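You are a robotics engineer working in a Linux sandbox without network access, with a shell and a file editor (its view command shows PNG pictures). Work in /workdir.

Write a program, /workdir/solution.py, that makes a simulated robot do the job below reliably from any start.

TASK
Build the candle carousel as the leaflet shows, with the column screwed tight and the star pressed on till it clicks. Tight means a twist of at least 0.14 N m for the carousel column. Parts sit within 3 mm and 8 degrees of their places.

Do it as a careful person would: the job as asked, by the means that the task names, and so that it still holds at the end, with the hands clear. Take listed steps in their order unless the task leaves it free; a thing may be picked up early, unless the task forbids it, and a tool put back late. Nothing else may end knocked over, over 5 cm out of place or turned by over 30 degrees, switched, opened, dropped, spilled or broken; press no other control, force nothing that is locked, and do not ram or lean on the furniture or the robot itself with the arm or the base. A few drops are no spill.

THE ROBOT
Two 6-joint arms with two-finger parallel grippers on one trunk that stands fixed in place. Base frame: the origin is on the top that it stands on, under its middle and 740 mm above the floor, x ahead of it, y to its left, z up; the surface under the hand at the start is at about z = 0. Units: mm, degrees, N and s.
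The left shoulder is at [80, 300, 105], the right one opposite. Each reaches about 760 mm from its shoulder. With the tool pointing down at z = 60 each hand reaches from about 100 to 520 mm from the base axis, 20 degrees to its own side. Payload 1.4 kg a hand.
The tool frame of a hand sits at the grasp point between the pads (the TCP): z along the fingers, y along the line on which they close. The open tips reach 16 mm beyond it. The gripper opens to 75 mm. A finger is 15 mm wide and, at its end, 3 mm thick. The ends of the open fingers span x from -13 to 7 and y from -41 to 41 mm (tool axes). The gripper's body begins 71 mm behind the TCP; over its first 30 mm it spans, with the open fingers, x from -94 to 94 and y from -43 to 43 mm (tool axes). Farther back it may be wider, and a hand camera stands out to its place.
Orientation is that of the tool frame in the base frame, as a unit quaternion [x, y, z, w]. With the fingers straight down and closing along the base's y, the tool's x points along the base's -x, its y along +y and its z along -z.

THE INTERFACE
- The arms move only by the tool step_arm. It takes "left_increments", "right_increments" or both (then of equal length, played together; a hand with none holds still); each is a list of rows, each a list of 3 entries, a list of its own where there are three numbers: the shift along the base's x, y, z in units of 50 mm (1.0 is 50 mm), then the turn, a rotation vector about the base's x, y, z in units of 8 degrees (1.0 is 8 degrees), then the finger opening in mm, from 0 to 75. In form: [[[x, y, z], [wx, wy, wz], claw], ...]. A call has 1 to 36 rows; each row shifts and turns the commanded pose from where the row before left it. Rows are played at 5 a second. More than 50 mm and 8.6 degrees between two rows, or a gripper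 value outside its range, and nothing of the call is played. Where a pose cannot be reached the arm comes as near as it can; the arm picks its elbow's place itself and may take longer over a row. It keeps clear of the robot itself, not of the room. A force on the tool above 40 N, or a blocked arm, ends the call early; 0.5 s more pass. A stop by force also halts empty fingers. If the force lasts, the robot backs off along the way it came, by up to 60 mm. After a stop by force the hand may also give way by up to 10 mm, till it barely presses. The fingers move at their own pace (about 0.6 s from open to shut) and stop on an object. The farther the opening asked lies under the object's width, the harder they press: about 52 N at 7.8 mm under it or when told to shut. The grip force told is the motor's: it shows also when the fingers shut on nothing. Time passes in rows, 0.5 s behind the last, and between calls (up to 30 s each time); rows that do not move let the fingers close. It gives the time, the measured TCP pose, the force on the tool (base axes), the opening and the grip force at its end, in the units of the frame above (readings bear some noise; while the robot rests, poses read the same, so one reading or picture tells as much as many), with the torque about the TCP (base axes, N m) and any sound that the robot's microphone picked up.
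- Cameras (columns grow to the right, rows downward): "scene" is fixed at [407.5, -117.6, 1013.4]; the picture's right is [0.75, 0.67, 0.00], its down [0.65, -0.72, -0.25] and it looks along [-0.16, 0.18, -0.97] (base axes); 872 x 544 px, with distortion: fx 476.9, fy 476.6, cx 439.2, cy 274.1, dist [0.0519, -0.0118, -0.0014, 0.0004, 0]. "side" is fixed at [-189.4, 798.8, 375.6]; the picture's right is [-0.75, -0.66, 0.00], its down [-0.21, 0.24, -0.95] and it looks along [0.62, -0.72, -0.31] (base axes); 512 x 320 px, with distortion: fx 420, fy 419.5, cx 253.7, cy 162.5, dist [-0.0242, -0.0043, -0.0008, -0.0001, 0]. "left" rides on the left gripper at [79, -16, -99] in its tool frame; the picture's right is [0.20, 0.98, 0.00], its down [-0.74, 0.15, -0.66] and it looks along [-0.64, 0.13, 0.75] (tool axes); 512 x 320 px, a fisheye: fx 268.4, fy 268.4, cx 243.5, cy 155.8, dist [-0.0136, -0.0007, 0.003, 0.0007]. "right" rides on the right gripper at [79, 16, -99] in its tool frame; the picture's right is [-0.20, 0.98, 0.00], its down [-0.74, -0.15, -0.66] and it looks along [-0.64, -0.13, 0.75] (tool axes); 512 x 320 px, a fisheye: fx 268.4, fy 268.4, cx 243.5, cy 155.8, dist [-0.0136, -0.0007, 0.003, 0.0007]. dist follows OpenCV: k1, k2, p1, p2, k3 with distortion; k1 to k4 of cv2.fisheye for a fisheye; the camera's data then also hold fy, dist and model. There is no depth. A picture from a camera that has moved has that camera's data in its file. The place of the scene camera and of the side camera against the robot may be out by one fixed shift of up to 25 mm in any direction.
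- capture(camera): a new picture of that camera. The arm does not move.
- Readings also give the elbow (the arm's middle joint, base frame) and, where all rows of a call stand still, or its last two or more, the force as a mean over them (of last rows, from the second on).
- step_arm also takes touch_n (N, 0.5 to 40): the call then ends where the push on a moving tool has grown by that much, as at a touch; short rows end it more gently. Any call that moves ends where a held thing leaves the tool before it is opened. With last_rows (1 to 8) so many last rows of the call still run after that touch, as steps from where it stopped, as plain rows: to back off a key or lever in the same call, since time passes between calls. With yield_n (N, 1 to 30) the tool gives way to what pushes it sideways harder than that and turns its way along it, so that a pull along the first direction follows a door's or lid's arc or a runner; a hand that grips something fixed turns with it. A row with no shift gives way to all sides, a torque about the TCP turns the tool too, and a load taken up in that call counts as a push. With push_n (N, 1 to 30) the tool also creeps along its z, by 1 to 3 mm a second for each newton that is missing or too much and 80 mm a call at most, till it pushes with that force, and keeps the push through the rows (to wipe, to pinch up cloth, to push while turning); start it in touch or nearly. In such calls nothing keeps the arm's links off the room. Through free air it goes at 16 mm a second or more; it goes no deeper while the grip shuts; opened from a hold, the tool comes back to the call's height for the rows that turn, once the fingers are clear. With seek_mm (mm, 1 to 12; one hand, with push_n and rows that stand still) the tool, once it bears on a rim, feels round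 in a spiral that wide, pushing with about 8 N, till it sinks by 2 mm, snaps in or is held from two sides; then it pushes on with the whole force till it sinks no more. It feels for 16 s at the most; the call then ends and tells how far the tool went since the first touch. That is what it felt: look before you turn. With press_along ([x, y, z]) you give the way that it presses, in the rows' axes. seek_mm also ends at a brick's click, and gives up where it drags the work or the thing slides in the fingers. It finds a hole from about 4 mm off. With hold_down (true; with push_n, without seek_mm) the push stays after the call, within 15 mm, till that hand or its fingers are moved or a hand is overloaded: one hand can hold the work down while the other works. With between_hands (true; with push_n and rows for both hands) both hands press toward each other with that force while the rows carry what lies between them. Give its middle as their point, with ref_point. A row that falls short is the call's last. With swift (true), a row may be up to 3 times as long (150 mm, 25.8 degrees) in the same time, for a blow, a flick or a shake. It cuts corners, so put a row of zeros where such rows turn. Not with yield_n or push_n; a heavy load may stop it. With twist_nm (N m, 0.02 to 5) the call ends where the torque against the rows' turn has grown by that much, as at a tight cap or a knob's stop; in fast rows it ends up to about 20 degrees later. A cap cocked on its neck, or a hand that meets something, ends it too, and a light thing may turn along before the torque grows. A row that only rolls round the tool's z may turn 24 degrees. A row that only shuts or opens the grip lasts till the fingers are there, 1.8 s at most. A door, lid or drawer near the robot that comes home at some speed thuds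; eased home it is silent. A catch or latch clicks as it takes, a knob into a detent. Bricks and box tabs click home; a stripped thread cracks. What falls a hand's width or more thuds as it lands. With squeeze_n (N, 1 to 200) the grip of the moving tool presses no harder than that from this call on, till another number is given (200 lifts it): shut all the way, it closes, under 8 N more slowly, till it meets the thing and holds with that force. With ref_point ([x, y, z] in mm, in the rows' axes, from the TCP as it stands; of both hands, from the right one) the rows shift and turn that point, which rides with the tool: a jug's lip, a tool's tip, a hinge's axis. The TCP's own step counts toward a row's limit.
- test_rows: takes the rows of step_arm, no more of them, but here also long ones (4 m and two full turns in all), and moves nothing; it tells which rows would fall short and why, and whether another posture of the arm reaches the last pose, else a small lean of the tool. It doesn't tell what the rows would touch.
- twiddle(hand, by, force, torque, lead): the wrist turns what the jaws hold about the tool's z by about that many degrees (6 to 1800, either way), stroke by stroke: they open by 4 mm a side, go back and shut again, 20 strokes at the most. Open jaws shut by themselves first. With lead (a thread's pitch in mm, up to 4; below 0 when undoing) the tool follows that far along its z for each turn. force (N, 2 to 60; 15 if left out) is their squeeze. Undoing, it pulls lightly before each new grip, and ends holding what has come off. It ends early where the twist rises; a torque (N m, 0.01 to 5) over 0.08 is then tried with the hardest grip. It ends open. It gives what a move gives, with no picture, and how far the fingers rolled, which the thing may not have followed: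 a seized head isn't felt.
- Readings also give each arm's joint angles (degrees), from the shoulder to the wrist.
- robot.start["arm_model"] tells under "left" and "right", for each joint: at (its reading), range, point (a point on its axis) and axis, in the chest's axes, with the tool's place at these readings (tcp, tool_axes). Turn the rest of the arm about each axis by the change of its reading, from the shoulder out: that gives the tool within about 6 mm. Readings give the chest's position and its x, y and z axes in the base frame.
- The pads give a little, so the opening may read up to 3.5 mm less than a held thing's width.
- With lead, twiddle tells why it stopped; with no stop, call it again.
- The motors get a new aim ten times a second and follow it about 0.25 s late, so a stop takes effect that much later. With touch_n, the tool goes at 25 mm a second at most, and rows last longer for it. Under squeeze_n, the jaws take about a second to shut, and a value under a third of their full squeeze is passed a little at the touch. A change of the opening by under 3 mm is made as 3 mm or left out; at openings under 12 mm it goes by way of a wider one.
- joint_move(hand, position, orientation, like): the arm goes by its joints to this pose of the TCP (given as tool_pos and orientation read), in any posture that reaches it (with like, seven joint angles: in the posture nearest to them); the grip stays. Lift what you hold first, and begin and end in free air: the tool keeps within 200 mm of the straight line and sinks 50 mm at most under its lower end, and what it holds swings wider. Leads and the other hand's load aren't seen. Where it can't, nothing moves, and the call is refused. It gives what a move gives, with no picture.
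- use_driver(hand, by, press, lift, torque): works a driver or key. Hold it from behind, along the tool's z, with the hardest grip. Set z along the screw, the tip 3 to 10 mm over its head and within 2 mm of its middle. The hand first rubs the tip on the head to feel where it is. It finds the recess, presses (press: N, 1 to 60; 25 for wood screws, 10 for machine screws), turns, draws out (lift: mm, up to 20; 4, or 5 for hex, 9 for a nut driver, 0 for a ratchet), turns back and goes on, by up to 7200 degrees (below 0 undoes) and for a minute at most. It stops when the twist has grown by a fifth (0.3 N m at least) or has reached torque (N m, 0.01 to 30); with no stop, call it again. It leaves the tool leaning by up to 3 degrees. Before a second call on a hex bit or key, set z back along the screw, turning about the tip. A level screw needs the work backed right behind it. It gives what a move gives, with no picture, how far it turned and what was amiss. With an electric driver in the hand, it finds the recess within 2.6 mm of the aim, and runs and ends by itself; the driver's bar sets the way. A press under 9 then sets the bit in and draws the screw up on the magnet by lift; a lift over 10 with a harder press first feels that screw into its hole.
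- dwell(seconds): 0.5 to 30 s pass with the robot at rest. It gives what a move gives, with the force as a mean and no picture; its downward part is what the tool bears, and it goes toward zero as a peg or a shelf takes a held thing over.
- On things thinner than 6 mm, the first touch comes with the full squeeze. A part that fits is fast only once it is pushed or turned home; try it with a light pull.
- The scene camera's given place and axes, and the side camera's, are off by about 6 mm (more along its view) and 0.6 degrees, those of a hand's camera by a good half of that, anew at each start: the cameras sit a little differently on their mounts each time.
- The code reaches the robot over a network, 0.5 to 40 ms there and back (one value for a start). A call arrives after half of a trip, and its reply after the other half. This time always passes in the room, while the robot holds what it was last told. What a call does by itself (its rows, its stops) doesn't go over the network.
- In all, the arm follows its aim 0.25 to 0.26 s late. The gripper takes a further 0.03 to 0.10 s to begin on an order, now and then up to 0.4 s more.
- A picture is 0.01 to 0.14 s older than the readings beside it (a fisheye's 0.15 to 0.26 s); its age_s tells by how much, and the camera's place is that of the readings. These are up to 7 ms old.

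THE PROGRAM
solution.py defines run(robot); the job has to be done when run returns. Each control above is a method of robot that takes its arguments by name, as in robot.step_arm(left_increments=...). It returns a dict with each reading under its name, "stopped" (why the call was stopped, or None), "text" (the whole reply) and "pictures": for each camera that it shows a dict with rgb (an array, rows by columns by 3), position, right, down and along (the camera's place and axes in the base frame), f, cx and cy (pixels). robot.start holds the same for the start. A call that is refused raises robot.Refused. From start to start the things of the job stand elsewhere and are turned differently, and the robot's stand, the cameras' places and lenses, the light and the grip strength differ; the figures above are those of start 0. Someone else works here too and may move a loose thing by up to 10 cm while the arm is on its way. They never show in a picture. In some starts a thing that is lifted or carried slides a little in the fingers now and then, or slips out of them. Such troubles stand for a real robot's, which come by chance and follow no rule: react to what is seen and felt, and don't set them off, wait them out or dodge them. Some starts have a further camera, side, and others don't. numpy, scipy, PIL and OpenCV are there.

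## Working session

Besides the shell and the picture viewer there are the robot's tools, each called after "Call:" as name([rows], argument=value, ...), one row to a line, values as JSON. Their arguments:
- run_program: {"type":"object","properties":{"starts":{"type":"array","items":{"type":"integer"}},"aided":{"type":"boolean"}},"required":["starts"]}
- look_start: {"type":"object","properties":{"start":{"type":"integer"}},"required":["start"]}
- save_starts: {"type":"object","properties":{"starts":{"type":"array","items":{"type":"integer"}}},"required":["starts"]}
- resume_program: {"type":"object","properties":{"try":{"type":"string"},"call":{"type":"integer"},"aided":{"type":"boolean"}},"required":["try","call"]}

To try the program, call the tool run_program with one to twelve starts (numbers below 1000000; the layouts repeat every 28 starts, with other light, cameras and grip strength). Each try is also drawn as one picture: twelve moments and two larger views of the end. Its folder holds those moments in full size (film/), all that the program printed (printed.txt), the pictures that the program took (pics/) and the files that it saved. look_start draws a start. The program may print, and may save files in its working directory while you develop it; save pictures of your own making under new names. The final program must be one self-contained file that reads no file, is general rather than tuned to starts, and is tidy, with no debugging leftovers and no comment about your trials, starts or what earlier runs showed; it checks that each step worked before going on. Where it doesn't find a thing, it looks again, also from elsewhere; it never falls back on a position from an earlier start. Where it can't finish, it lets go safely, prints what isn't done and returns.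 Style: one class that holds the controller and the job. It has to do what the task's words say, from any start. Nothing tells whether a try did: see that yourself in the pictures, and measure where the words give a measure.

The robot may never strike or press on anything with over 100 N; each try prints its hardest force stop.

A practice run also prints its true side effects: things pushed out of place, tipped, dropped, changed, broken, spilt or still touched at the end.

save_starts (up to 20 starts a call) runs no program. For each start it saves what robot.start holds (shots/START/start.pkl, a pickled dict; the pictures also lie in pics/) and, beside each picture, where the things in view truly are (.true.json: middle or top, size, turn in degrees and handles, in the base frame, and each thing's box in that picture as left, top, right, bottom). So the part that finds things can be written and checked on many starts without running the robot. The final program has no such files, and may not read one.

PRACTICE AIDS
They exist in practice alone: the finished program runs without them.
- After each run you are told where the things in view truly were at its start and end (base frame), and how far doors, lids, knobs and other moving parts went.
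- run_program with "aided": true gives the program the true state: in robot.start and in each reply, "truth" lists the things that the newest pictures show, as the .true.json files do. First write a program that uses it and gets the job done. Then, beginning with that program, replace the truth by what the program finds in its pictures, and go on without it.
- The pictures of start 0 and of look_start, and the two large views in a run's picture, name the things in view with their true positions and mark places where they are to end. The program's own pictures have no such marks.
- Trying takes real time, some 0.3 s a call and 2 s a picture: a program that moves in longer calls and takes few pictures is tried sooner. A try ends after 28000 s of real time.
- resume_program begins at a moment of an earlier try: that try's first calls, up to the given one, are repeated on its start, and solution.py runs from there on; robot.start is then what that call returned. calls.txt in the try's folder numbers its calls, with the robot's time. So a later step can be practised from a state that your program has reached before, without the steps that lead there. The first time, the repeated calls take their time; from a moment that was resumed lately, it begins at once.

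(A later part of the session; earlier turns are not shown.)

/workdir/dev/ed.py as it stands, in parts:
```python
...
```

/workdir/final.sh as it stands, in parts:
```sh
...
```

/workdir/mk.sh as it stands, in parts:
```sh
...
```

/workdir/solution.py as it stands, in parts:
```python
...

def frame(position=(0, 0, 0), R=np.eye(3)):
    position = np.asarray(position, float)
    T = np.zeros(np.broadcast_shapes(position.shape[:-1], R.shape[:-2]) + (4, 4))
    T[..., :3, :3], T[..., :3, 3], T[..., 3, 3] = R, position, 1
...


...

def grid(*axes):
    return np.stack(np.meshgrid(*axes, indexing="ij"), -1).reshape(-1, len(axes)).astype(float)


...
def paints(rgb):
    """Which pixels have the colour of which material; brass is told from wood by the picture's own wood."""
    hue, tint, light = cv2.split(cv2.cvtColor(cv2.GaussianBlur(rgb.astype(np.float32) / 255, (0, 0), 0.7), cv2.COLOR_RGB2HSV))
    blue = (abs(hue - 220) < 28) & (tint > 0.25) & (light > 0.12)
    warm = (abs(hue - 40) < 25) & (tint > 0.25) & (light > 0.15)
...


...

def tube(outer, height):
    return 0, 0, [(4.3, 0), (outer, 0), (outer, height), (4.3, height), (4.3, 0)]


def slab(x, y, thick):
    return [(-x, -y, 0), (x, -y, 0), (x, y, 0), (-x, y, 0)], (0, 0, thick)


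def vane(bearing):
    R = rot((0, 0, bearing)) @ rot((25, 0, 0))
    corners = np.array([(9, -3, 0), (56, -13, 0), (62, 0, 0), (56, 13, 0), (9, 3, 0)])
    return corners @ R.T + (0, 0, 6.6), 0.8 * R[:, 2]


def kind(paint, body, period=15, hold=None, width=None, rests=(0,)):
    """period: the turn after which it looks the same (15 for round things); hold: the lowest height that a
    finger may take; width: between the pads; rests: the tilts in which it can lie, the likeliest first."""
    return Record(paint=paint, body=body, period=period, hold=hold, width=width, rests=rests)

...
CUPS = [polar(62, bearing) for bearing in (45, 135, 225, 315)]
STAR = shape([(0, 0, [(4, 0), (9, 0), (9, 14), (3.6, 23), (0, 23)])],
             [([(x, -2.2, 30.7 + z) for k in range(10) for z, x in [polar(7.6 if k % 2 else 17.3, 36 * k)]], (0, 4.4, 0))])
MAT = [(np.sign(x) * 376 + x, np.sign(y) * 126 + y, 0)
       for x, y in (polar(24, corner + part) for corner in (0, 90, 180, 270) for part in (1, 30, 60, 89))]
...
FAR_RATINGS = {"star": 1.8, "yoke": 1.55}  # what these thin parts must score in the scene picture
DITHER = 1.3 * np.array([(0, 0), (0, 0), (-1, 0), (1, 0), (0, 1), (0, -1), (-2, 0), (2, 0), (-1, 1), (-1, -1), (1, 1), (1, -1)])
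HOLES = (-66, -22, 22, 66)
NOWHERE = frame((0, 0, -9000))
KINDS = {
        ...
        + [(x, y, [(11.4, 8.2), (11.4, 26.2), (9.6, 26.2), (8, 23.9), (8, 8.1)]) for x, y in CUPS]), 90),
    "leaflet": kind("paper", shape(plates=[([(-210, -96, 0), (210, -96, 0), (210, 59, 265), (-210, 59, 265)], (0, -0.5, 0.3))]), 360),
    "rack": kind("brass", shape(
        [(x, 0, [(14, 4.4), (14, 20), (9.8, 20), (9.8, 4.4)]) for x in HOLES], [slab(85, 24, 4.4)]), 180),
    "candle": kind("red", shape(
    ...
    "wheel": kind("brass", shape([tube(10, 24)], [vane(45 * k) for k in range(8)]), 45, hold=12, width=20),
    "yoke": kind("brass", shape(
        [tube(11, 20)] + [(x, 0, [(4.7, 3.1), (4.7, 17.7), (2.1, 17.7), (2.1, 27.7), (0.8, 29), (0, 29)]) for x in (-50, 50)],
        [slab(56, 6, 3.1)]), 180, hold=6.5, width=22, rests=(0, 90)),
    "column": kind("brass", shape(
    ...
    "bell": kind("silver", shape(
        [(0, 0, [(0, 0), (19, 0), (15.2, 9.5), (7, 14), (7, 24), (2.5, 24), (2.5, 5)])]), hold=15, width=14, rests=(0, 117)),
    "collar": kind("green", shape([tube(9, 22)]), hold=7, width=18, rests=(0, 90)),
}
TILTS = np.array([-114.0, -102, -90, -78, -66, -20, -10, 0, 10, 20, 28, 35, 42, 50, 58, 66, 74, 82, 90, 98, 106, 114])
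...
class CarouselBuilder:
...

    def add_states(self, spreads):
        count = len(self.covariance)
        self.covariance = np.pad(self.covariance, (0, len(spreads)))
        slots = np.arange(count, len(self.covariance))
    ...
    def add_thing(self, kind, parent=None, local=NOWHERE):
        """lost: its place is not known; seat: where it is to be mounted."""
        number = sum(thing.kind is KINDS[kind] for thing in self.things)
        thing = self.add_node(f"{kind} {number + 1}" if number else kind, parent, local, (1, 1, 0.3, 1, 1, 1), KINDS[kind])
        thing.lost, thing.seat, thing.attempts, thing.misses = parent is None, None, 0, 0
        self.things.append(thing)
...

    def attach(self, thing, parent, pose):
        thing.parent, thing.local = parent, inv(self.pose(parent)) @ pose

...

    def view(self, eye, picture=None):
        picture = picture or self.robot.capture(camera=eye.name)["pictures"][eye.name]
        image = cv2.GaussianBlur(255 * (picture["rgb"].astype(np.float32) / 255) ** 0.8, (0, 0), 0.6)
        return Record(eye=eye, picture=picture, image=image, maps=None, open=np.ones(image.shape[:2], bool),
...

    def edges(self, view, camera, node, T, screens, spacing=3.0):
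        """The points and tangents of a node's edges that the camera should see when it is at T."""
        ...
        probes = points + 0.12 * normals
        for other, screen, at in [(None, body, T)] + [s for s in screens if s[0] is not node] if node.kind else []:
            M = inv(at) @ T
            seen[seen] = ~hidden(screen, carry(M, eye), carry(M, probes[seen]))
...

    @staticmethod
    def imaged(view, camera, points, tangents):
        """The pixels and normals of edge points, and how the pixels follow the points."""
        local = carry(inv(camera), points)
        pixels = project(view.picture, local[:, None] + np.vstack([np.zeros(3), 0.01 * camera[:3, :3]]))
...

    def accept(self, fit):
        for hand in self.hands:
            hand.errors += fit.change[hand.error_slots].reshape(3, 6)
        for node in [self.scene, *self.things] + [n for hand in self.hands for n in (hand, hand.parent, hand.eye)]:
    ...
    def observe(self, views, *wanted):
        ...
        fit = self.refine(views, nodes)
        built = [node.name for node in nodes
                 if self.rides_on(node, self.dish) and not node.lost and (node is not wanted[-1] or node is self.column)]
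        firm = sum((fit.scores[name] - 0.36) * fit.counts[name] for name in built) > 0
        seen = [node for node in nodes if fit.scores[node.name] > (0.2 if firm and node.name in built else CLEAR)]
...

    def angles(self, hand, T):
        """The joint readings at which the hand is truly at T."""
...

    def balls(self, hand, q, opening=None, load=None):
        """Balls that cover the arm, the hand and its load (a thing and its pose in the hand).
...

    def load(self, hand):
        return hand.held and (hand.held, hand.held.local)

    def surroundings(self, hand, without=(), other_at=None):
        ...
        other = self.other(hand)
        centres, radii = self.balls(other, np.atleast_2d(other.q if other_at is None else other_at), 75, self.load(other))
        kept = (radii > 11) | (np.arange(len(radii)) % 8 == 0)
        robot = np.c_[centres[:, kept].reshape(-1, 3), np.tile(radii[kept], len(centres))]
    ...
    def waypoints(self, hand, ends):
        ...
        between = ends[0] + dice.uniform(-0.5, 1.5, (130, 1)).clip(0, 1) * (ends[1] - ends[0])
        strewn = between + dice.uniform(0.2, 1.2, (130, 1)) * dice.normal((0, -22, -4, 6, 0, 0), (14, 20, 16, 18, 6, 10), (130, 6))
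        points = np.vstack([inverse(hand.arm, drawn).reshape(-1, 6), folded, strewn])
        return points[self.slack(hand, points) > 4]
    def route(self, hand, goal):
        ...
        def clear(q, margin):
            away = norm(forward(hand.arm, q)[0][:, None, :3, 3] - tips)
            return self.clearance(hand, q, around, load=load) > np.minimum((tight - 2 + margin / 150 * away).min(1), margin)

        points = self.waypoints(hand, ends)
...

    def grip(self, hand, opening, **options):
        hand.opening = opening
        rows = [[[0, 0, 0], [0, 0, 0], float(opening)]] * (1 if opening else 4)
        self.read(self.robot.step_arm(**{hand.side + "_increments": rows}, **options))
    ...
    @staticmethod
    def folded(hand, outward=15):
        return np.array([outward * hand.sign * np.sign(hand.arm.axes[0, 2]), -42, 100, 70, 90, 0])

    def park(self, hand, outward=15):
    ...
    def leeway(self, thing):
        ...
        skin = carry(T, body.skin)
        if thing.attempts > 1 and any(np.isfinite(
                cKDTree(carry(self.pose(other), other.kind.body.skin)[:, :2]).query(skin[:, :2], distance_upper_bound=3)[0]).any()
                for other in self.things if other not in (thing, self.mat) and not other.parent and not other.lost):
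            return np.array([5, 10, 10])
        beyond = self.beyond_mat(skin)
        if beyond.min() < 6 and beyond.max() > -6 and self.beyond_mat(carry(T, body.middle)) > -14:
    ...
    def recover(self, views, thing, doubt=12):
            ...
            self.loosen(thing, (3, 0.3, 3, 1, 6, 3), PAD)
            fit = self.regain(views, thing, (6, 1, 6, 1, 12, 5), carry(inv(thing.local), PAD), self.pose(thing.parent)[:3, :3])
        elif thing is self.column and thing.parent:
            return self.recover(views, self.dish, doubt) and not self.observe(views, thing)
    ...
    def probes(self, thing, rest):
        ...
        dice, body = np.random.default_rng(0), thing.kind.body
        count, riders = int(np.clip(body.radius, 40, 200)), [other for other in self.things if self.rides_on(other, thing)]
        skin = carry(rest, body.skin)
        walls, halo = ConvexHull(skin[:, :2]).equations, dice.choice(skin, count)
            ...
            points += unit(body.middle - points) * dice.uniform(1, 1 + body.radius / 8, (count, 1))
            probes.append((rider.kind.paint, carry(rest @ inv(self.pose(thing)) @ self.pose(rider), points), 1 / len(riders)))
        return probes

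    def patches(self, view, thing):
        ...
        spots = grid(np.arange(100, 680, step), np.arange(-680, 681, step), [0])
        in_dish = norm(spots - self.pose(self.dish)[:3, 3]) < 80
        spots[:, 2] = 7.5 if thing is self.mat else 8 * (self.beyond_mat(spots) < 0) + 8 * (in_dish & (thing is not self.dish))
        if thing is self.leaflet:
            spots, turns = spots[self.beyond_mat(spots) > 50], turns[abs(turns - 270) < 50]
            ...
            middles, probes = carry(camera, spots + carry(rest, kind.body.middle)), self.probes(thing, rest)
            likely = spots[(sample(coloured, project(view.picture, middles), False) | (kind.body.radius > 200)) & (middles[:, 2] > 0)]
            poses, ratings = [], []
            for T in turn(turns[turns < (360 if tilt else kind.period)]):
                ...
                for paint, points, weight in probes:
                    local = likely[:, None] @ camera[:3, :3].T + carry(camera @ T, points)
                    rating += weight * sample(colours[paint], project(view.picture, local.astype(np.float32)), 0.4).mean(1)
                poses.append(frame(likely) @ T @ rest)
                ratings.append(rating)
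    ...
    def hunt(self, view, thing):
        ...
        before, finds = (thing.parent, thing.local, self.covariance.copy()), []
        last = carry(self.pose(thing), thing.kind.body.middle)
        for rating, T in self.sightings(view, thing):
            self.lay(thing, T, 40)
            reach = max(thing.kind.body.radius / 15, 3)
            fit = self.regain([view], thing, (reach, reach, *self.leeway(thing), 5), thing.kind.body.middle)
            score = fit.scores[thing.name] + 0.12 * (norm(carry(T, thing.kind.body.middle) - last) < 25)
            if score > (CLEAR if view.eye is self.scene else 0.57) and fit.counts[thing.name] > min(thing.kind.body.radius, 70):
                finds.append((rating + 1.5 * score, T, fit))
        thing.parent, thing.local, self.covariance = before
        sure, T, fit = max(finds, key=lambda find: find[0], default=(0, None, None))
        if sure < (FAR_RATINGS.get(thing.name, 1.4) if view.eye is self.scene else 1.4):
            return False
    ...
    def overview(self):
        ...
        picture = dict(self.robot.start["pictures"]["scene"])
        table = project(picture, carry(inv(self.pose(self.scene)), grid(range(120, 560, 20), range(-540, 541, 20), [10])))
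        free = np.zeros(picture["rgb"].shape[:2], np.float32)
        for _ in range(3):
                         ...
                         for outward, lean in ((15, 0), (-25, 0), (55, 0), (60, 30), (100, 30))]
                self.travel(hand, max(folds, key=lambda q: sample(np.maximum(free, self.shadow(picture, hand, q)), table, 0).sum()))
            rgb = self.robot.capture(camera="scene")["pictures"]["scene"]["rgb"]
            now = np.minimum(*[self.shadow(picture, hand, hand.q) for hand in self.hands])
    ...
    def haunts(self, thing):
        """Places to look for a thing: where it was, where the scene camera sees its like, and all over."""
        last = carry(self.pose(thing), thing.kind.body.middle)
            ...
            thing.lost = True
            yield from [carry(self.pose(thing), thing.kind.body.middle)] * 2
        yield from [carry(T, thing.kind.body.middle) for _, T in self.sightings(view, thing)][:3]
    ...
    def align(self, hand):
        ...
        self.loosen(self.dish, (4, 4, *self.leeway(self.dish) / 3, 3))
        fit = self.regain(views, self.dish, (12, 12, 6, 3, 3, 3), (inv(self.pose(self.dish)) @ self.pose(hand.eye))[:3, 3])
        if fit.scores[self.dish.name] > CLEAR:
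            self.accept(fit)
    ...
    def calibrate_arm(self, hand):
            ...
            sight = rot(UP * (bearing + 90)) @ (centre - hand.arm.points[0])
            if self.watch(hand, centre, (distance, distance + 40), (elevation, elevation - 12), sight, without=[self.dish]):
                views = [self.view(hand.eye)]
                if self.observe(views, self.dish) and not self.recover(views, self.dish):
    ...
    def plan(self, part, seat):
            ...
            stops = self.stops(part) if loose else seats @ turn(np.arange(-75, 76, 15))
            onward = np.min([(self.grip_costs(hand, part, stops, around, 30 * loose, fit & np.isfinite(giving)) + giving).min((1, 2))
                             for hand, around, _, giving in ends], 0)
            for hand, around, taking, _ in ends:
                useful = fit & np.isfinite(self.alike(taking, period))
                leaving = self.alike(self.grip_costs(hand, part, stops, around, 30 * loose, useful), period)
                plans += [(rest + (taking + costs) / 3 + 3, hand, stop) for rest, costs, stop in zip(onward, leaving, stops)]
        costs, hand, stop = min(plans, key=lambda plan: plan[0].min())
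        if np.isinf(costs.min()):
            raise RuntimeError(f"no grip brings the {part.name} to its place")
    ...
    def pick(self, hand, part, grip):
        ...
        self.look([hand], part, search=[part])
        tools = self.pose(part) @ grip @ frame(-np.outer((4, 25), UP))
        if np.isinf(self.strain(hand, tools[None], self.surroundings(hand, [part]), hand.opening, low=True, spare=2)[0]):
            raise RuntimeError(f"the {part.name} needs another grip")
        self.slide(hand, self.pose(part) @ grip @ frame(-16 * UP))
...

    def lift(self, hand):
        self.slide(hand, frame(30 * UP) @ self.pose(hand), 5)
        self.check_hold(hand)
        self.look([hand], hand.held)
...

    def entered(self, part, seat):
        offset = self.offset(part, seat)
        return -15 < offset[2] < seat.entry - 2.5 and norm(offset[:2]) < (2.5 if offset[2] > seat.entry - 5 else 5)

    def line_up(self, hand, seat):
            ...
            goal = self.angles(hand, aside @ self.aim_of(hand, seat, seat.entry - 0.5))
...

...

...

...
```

```bash
cd /workdir; cp -r src tmp/src_before_tidy; python - <<'E'
exec(open('dev/ed.py').read())
sub('a',"""    hue, tint, light = cv2.split(cv2.cvtColor(cv2.GaussianBlur(rgb.astype(np.float32) / 255, (0, 0), 0.7), cv2.COLOR_RGB2HSV))
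""","""    smooth = cv2.GaussianBlur(rgb.astype(np.float32) / 255, (0, 0), 0.7)
    hue, tint, light = cv2.split(cv2.cvtColor(smooth, cv2.COLOR_RGB2HSV))
""")
sub('a','''def frame(position=(0, 0, 0), R=np.eye(3)):
''','''def frame(position=(0, 0, 0), R=np.eye(3)):
    """Homogeneous transforms of positions and rotations."""
''')
sub('a','''def grid(*axes):
''','''def grid(*axes):
    """Every combination of the values, one in each row."""
''')
sub('b',"""STAR = shape([(0, 0, [(4, 0), (9, 0), (9, 14), (3.6, 23), (0, 23)])],
             [([(x, -2.2, 30.7 + z) for k in range(10) for z, x in [polar(7.6 if k % 2 else 17.3, 36 * k)]], (0, 4.4, 0))])
""","""STAR_POINTS = [polar(7.6 if k % 2 else 17.3, 36 * k) for k in range(10)]
STAR = shape([(0, 0, [(4, 0), (9, 0), (9, 14), (3.6, 23), (0, 23)])],
             [([(x, -2.2, 30.7 + z) for z, x in STAR_POINTS], (0, 4.4, 0))])
""")
sub('b',"""DITHER = 1.3 * np.array([(0, 0), (0, 0), (-1, 0), (1, 0), (0, 1), (0, -1), (-2, 0), (2, 0), (-1, 1), (-1, -1), (1, 1), (1, -1)])
""","""DITHER = 1.3 * np.array([(0, 0), (0, 0), (-1, 0), (1, 0), (0, 1), (0, -1),
                         (-2, 0), (2, 0), (-1, 1), (-1, -1), (1, 1), (1, -1)])  # aims beside a seat, miss by miss
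""")
sub('b',"""    "leaflet": kind("paper", shape(plates=[([(-210, -96, 0), (210, -96, 0), (210, 59, 265), (-210, 59, 265)], (0, -0.5, 0.3))]), 360),
""","""    "leaflet": kind("paper", shape(
        plates=[([(-210, -96, 0), (210, -96, 0), (210, 59, 265), (-210, 59, 265)], (0, -0.5, 0.3))]), 360),
""")
sub('b',"""        [tube(11, 20)] + [(x, 0, [(4.7, 3.1), (4.7, 17.7), (2.1, 17.7), (2.1, 27.7), (0.8, 29), (0, 29)]) for x in (-50, 50)],
""","""        [(x, 0, [(4.7, 3.1), (4.7, 17.7), (2.1, 17.7), (2.1, 27.7), (0.8, 29), (0, 29)]) for x in (-50, 50)],
""")
sub('b',"""    "yoke": kind("brass", shape(
        [(x, 0, [(4.7""","""    "yoke": kind("brass", shape(
        [tube(11, 20)]
        + [(x, 0, [(4.7""")
sub('b',"""        [(0, 0, [(0, 0), (19, 0), (15.2, 9.5), (7, 14), (7, 24), (2.5, 24), (2.5, 5)])]), hold=15, width=14, rests=(0, 117)),
""","""        [(0, 0, [(0, 0), (19, 0), (15.2, 9.5), (7, 14), (7, 24), (2.5, 24), (2.5, 5)])]),
        hold=15, width=14, rests=(0, 117)),
""")
sub('b','''def tube(outer, height):
''','''def tube(outer, height):
    """The profile of a sleeve that fits the rod."""
''')
sub('b','''def slab(x, y, thick):
''','''def slab(x, y, thick):
    """A flat plate with these half sides."""
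''')
sub('b','''def vane(bearing):
''','''def vane(bearing):
    """One slanted plate of the wheel."""
''')
sub('b','''    """period: the turn after which it looks the same (15 for round things); hold: the lowest height that a
    finger may take; width: between the pads; rests: the tilts in which it can lie, the likeliest first."""''',
'''    """A kind of thing.

    period: the turn after which it looks the same (15 for round things); hold: the lowest height that a
    finger may take; width: between the pads; rests: the tilts in which it can lie, the likeliest first.
    """''')
sub('c',"""        thing = self.add_node(f"{kind} {number + 1}" if number else kind, parent, local, (1, 1, 0.3, 1, 1, 1), KINDS[kind])
""","""        name = f"{kind} {number + 1}" if number else kind
        thing = self.add_node(name, parent, local, (1, 1, 0.3, 1, 1, 1), KINDS[kind])
""")
sub('c','''        """lost: its place is not known; seat: where it is to be mounted."""''','''        """A thing in the room. It is lost while its place is not known; its seat is where it is to be mounted."""''')
sub('c',"""        built = [node.name for node in nodes
                 if self.rides_on(node, self.dish) and not node.lost and (node is not wanted[-1] or node is self.column)]
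""","""        built = [node.name for node in nodes if self.rides_on(node, self.dish) and not node.lost
                 and (node is not wanted[-1] or node is self.column)]
""")
sub('c','''    def add_states(self, spreads):
''','''    def add_states(self, spreads):
        """Adds uncertain numbers to the filter and returns their slots."""
''')
sub('c','''    def view(self, eye, picture=None):
''','''    def view(self, eye, picture=None):
        """A camera's picture, made ready for finding edges."""
''')
sub('c','''    def accept(self, fit):
''','''    def accept(self, fit):
        """Makes a fit the new belief."""
''')
sub('c',"""        for other, screen, at in [(None, body, T)] + [s for s in screens if s[0] is not node] if node.kind else []:
""","""        for _, screen, at in [(node, body, T)] + [s for s in screens if s[0] is not node] if node.kind else []:
""")
sub('c',"""    def edges(self, view, camera, node, T, screens, spacing=3.0):""","""    @staticmethod
    def edges(view, camera, node, T, screens, spacing=3.0):""")
sub('d',"""    def angles(self, hand, T):""","""    @staticmethod
    def angles(hand, T):""")
sub('d',"""    def balls(self, hand, q, opening=None, load=None):""","""    @staticmethod
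    def balls(hand, q, opening=None, load=None):""")
sub('d',"""    def load(self, hand):
""",'''    @staticmethod
    def load(hand):
        """What a hand holds, if anything, with its pose in the hand."""
''')
sub('d',"""        centres, radii = self.balls(other, np.atleast_2d(other.q if other_at is None else other_at), 75, self.load(other))
""","""        postures = np.atleast_2d(other.q if other_at is None else other_at)
        centres, radii = self.balls(other, postures, 75, self.load(other))
""")
sub('d',"""        strewn = between + dice.uniform(0.2, 1.2, (130, 1)) * dice.normal((0, -22, -4, 6, 0, 0), (14, 20, 16, 18, 6, 10), (130, 6))
""","""        widths = dice.uniform(0.2, 1.2, (130, 1))
        strewn = between + widths * dice.normal((0, -22, -4, 6, 0, 0), (14, 20, 16, 18, 6, 10), (130, 6))
""")
sub('d',"""            return self.clearance(hand, q, around, load=load) > np.minimum((tight - 2 + margin / 150 * away).min(1), margin)
""","""            needed = np.minimum((tight - 2 + margin / 150 * away).min(1), margin)
            return self.clearance(hand, q, around, load=load) > needed
""")
sub('d','''    def grip(self, hand, opening, **options):
''','''    def grip(self, hand, opening, **options):
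        """Opens or shuts the fingers."""
''')
sub('d','''    def folded(hand, outward=15):
''','''    def folded(hand, outward=15):
        """The joint angles of an arm that is folded up and turned outward."""
''')
sub('e',"""        if thing.attempts > 1 and any(np.isfinite(
                cKDTree(carry(self.pose(other), other.kind.body.skin)[:, :2]).query(skin[:, :2], distance_upper_bound=3)[0]).any()
                for other in self.things if other not in (thing, self.mat) and not other.parent and not other.lost):
            return np.array([5, 10, 10])
""","""        others = [carry(self.pose(other), other.kind.body.skin) for other in self.things
                  if other not in (thing, self.mat) and not other.parent and not other.lost]
        if thing.attempts > 1 and cKDTree(np.vstack(others)[:, :2]).query(skin[:, :2])[0].min() < 3:
            return np.array([5, 10, 10])
""")
sub('e',"""            fit = self.regain(views, thing, (6, 1, 6, 1, 12, 5), carry(inv(thing.local), PAD), self.pose(thing.parent)[:3, :3])
""","""            pivot, axes = carry(inv(thing.local), PAD), self.pose(thing.parent)[:3, :3]
            fit = self.regain(views, thing, (6, 1, 6, 1, 12, 5), pivot, axes)
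""")
sub('e',"""        count, riders = int(np.clip(body.radius, 40, 200)), [other for other in self.things if self.rides_on(other, thing)]
""","""        count = int(np.clip(body.radius, 40, 200))
        riders = [other for other in self.things if self.rides_on(other, thing)]
""")
sub('e',"""            probes.append((rider.kind.paint, carry(rest @ inv(self.pose(thing)) @ self.pose(rider), points), 1 / len(riders)))
""","""            placed = rest @ inv(self.pose(thing)) @ self.pose(rider)
            probes.append((rider.kind.paint, carry(placed, points), 1 / len(riders)))
""")
sub('e',"""        in_dish = norm(spots - self.pose(self.dish)[:3, 3]) < 80
        spots[:, 2] = 7.5 if thing is self.mat else 8 * (self.beyond_mat(spots) < 0) + 8 * (in_dish & (thing is not self.dish))
""","""        in_dish = (norm(spots - self.pose(self.dish)[:3, 3]) < 80) & (thing is not self.dish)
        spots[:, 2] = 7.5 if thing is self.mat else 8 * (self.beyond_mat(spots) < 0) + 8 * in_dish
""")
sub('e',"""            likely = spots[(sample(coloured, project(view.picture, middles), False) | (kind.body.radius > 200)) & (middles[:, 2] > 0)]
""","""            painted = sample(coloured, project(view.picture, middles), False) | (kind.body.radius > 200)
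            likely = spots[painted & (middles[:, 2] > 0)]
""")
sub('e',"""                    local = likely[:, None] @ camera[:3, :3].T + carry(camera @ T, points)
                    rating += weight * sample(colours[paint], project(view.picture, local.astype(np.float32)), 0.4).mean(1)
""","""                    local = np.float32(likely[:, None] @ camera[:3, :3].T + carry(camera @ T, points))
                    rating += weight * sample(colours[paint], project(view.picture, local), 0.4).mean(1)
""")
sub('e',"""        last = carry(self.pose(thing), thing.kind.body.middle)
        for rating, T in self.sightings(view, thing):
            self.lay(thing, T, 40)
            reach = max(thing.kind.body.radius / 15, 3)
            fit = self.regain([view], thing, (reach, reach, *self.leeway(thing), 5), thing.kind.body.middle)
            score = fit.scores[thing.name] + 0.12 * (norm(carry(T, thing.kind.body.middle) - last) < 25)
            if score > (CLEAR if view.eye is self.scene else 0.57) and fit.counts[thing.name] > min(thing.kind.body.radius, 70):
""","""        body, last, far = thing.kind.body, self.middle(thing), view.eye is self.scene
        for rating, T in self.sightings(view, thing):
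            self.lay(thing, T, 40)
            reach = max(body.radius / 15, 3)
            fit = self.regain([view], thing, (reach, reach, *self.leeway(thing), 5), body.middle)
            score = fit.scores[thing.name] + 0.12 * (norm(carry(T, body.middle) - last) < 25)
            if score > (CLEAR if far else 0.57) and fit.counts[thing.name] > min(body.radius, 70):
""")
sub('e',"if sure < (FAR_RATINGS.get(thing.name, 1.4) if view.eye is self.scene else 1.4):","if sure < (FAR_RATINGS.get(thing.name, 1.4) if far else 1.4):")
sub('e',"""        last = carry(self.pose(thing), thing.kind.body.middle)
        for _ in range(2 * (last[2] > -100)):
            yield carry(self.pose(thing), thing.kind.body.middle)
""","""        last = self.middle(thing)
        for _ in range(2 * (last[2] > -100)):
            yield self.middle(thing)
""")
sub('e',"yield from [carry(self.pose(thing), thing.kind.body.middle)] * 2","yield from [self.middle(thing)] * 2")
sub('e','''"""Places to look for a thing: where it was, where the scene camera sees its like, and all over."""''','''"""Places to look for a thing: where it was and below, where the scene camera sees its like, and all over."""''')
sub('c','''    def attach(self, thing, parent, pose):
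''','''    def middle(self, thing):
        return carry(self.pose(thing), thing.kind.body.middle)

    def attach(self, thing, parent, pose):
''')
sub('e',"""        table = project(picture, carry(inv(self.pose(self.scene)), grid(range(120, 560, 20), range(-540, 541, 20), [10])))
""","""        spots = grid(range(120, 560, 20), range(-540, 541, 20), [10])
        table = project(picture, carry(inv(self.pose(self.scene)), spots))
""")
sub('e',"""                self.travel(hand, max(folds, key=lambda q: sample(np.maximum(free, self.shadow(picture, hand, q)), table, 0).sum()))
""","""                seen = [sample(np.maximum(free, self.shadow(picture, hand, q)), table, 0).sum() for q in folds]
                self.travel(hand, folds[np.argmax(seen)])
""")
sub('e',"""        fit = self.regain(views, self.dish, (12, 12, 6, 3, 3, 3), (inv(self.pose(self.dish)) @ self.pose(hand.eye))[:3, 3])
""","""        eye = (inv(self.pose(self.dish)) @ self.pose(hand.eye))[:3, 3]
        fit = self.regain(views, self.dish, (12, 12, 6, 3, 3, 3), eye)
""")
sub('e',"""            if self.watch(hand, centre, (distance, distance + 40), (elevation, elevation - 12), sight, without=[self.dish]):
""","""            distances, elevations = (distance, distance + 40), (elevation, elevation - 12)
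            if self.watch(hand, centre, distances, elevations, sight, without=[self.dish]):
""")
sub('f',"""            onward = np.min([(self.grip_costs(hand, part, stops, around, 30 * loose, fit & np.isfinite(giving)) + giving).min((1, 2))
                             for hand, around, _, giving in ends], 0)
""","""            onward = np.min([self.grip_costs(hand, part, stops, around, 30 * loose, fit & np.isfinite(giving)) + giving
                             for hand, around, _, giving in ends], (0, 2, 3))
""")
sub('f',"""                plans += [(rest + (taking + costs) / 3 + 3, hand, stop) for rest, costs, stop in zip(onward, leaving, stops)]
""","""                plans += [(rest + (taking + costs) / 3 + 3, hand, stop)
                          for rest, costs, stop in zip(onward, leaving, stops)]
""")
sub('f',"""        tools = self.pose(part) @ grip @ frame(-np.outer((4, 25), UP))
        if np.isinf(self.strain(hand, tools[None], self.surroundings(hand, [part]), hand.opening, low=True, spare=2)[0]):
""","""        tools, around = self.pose(part) @ grip @ frame(-np.outer((4, 25), UP)), self.surroundings(hand, [part])
        if np.isinf(self.strain(hand, tools[None], around, hand.opening, low=True, spare=2)[0]):
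""")
sub('f',"""        way = np.vstack([self.angles(hand, np.array([frame(seat.above * UP) @ tool, tool, tool @ frame(-50 * UP)])), hand.q])
""","""        tools = np.array([frame(seat.above * UP) @ tool, tool, tool @ frame(-50 * UP)])
        way = np.vstack([self.angles(hand, tools), hand.q])
""")
sub('f',"""            self.press(hand, carry(part.local, seat.mouth * UP), (3, 5, 8), lambda: self.offset(part, seat)[2] < seat.entry - 4)
""","""            mouth = carry(part.local, seat.mouth * UP)
            self.press(hand, mouth, (3, 5, 8), lambda: self.offset(part, seat)[2] < seat.entry - 4)
""")
sub('f',"""        others = [thing for thing in self.things if thing.kind is part.kind and thing is not part and thing.parent is host]
""","""
        others = [thing for thing in self.things
                  if thing.kind is part.kind and thing is not part and thing.parent is host]
""")
sub('f',"""            return seat_on(self.column, frame(72 * UP) @ bar @ turn(spins), 6, tilts=(-20, 80, 90), costs=abs(spins) / 25)
""","""            poses = frame(72 * UP) @ bar @ turn(spins)
            return seat_on(self.column, poses, 6, tilts=(-20, 80, 90), costs=abs(spins) / 25)
""")
sub('f','''    def lift(self, hand):
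''','''    def lift(self, hand):
        """Lifts the held part clear and makes sure that it has come along."""
''')
sub('f','''    def entered(self, part, seat):
''','''    def entered(self, part, seat):
        """Whether a part is past the mouth of its seat."""
''')
sub('f','''    def run(self):
''','''    def run(self):
        """Does the job, frees the hands whatever came of it, and tells what is not done."""
''')
E
./final.sh; awk 'length>120 {print FILENAME":"FNR": "$0}' src/*.py; wc -l solution.py; grep -n "self.edges\|s.edges\|\.balls(\|\.load(" dev/*.py | head; timeout 500 python dev/plans.py 0 3 9 11 24 26 2>&1 | cut -c1-200
```

```text
1952 solution.py
dev/bench.py:11:        d=pickle.load(open(f'/workdir/runs/{tag}/data.pkl','rb')); s=Dev(Record(start=d['start'],Refused=Exception))
dev/devhooks.py:46:                P,_=s.edges(v,cam,n,s.pose(n),sc,4)
dev/devhooks.py:116:    s=Dev.__new__(Dev); d,kw,n=U(open(path,'rb')).load(); s.__dict__.update(dict(clicks=0,worker=None,dice=np.random.default_rng(0)),**d); s.troubles=s.troubles if isinstance(d.get('troubles'),list) else []; [t.__dict__.setdefault('misses',0) for t in s.things]; s.f=open('log.txt','w'); os.makedirs('ov',exist_ok=True); s.robot=Spy(robot,s); s.robot.n=n; s.depth=0
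dev/devhooks.py:121:    if r is None: s.log('ROUTE',hand.q.round(),goal.round(),s.clearance(hand,np.array([hand.q,goal]),s.surroundings(hand),load=s.load(hand)),s.pose(hand)[:3,3].round(),s.pose(s.other(hand))[:3,3].round())
dev/fake.py:8:    d=pickle.load(open(f'/workdir/shots/{st}/start.pkl','rb'))
dev/fitfinger.py:23:    log,mv=pickle.load(open(f'runs/{r}/log.pkl','rb'))
dev/fitfinger.py:27:    d=pickle.load(open(f'shots/{s}/start.pkl','rb'))
dev/fitshape.py:6:    for n,p in json.load(open('tmp/par.json')).items(): PAR[n].update({k:v for k,v in p.items() if k in PAR[n]})
dev/fitshape.py:8:    log,mv=pickle.load(open(f'runs/{run}/log.pkl','rb')); st=run.split('start')[1]; V=[]
dev/kin.py:37:    d=pickle.load(open(f'/workdir/shots/{st}/start.pkl','rb'))
0 col:r50 can:r50 can:l10 can:l10 can:l28 yok:l35 bel:l35 bel:r42 col:l42 whe:r42 sta:l-66>r82 sta:l50 mem 127 t 12
3 col:l58 can:r42 can:l20 can:r35 can:l28 yok:l59~-14(13) bel:r20 bel:r20 col:r42 whe:r35 sta:l82 sta:r50 mem 167 t 18
9 col:r50 can:l10 can:l10 can:l10 can:l35 yok:l35 bel:l42 bel:l28 col:l42 whe:l42 sta:l82 sta:r50 mem 127 t 22
11 col:r50 can:r50 can:l10 can:l10 can:l28 yok:r58 bel:l35 bel:l28 col:l42 whe:r42 sta:l114>r82 sta:l50 mem 167 t 30
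24 col:r50 can:r50 can:l10 can:l28 can:l28 yok:l35 bel:l42 bel:r35 col:l42 whe:l50 sta:l-90>l82 sta:r50 mem 127 t 34
26 col:r50 can:r50 can:l10 can:l10 can:l28 yok:l50 bel:l50 bel:l28 col:l35 whe:r42 sta:l114>r82 sta:r58 mem 167 t 42
```

```bash
cd /workdir; ./mk.sh t_all; rm -rf runs/02[0-9]_*/st runs/03[0-3]_*/st; df -h /workdir | tail -1
```

```text
/dev/vda        252G   17G   66G  20% /
```

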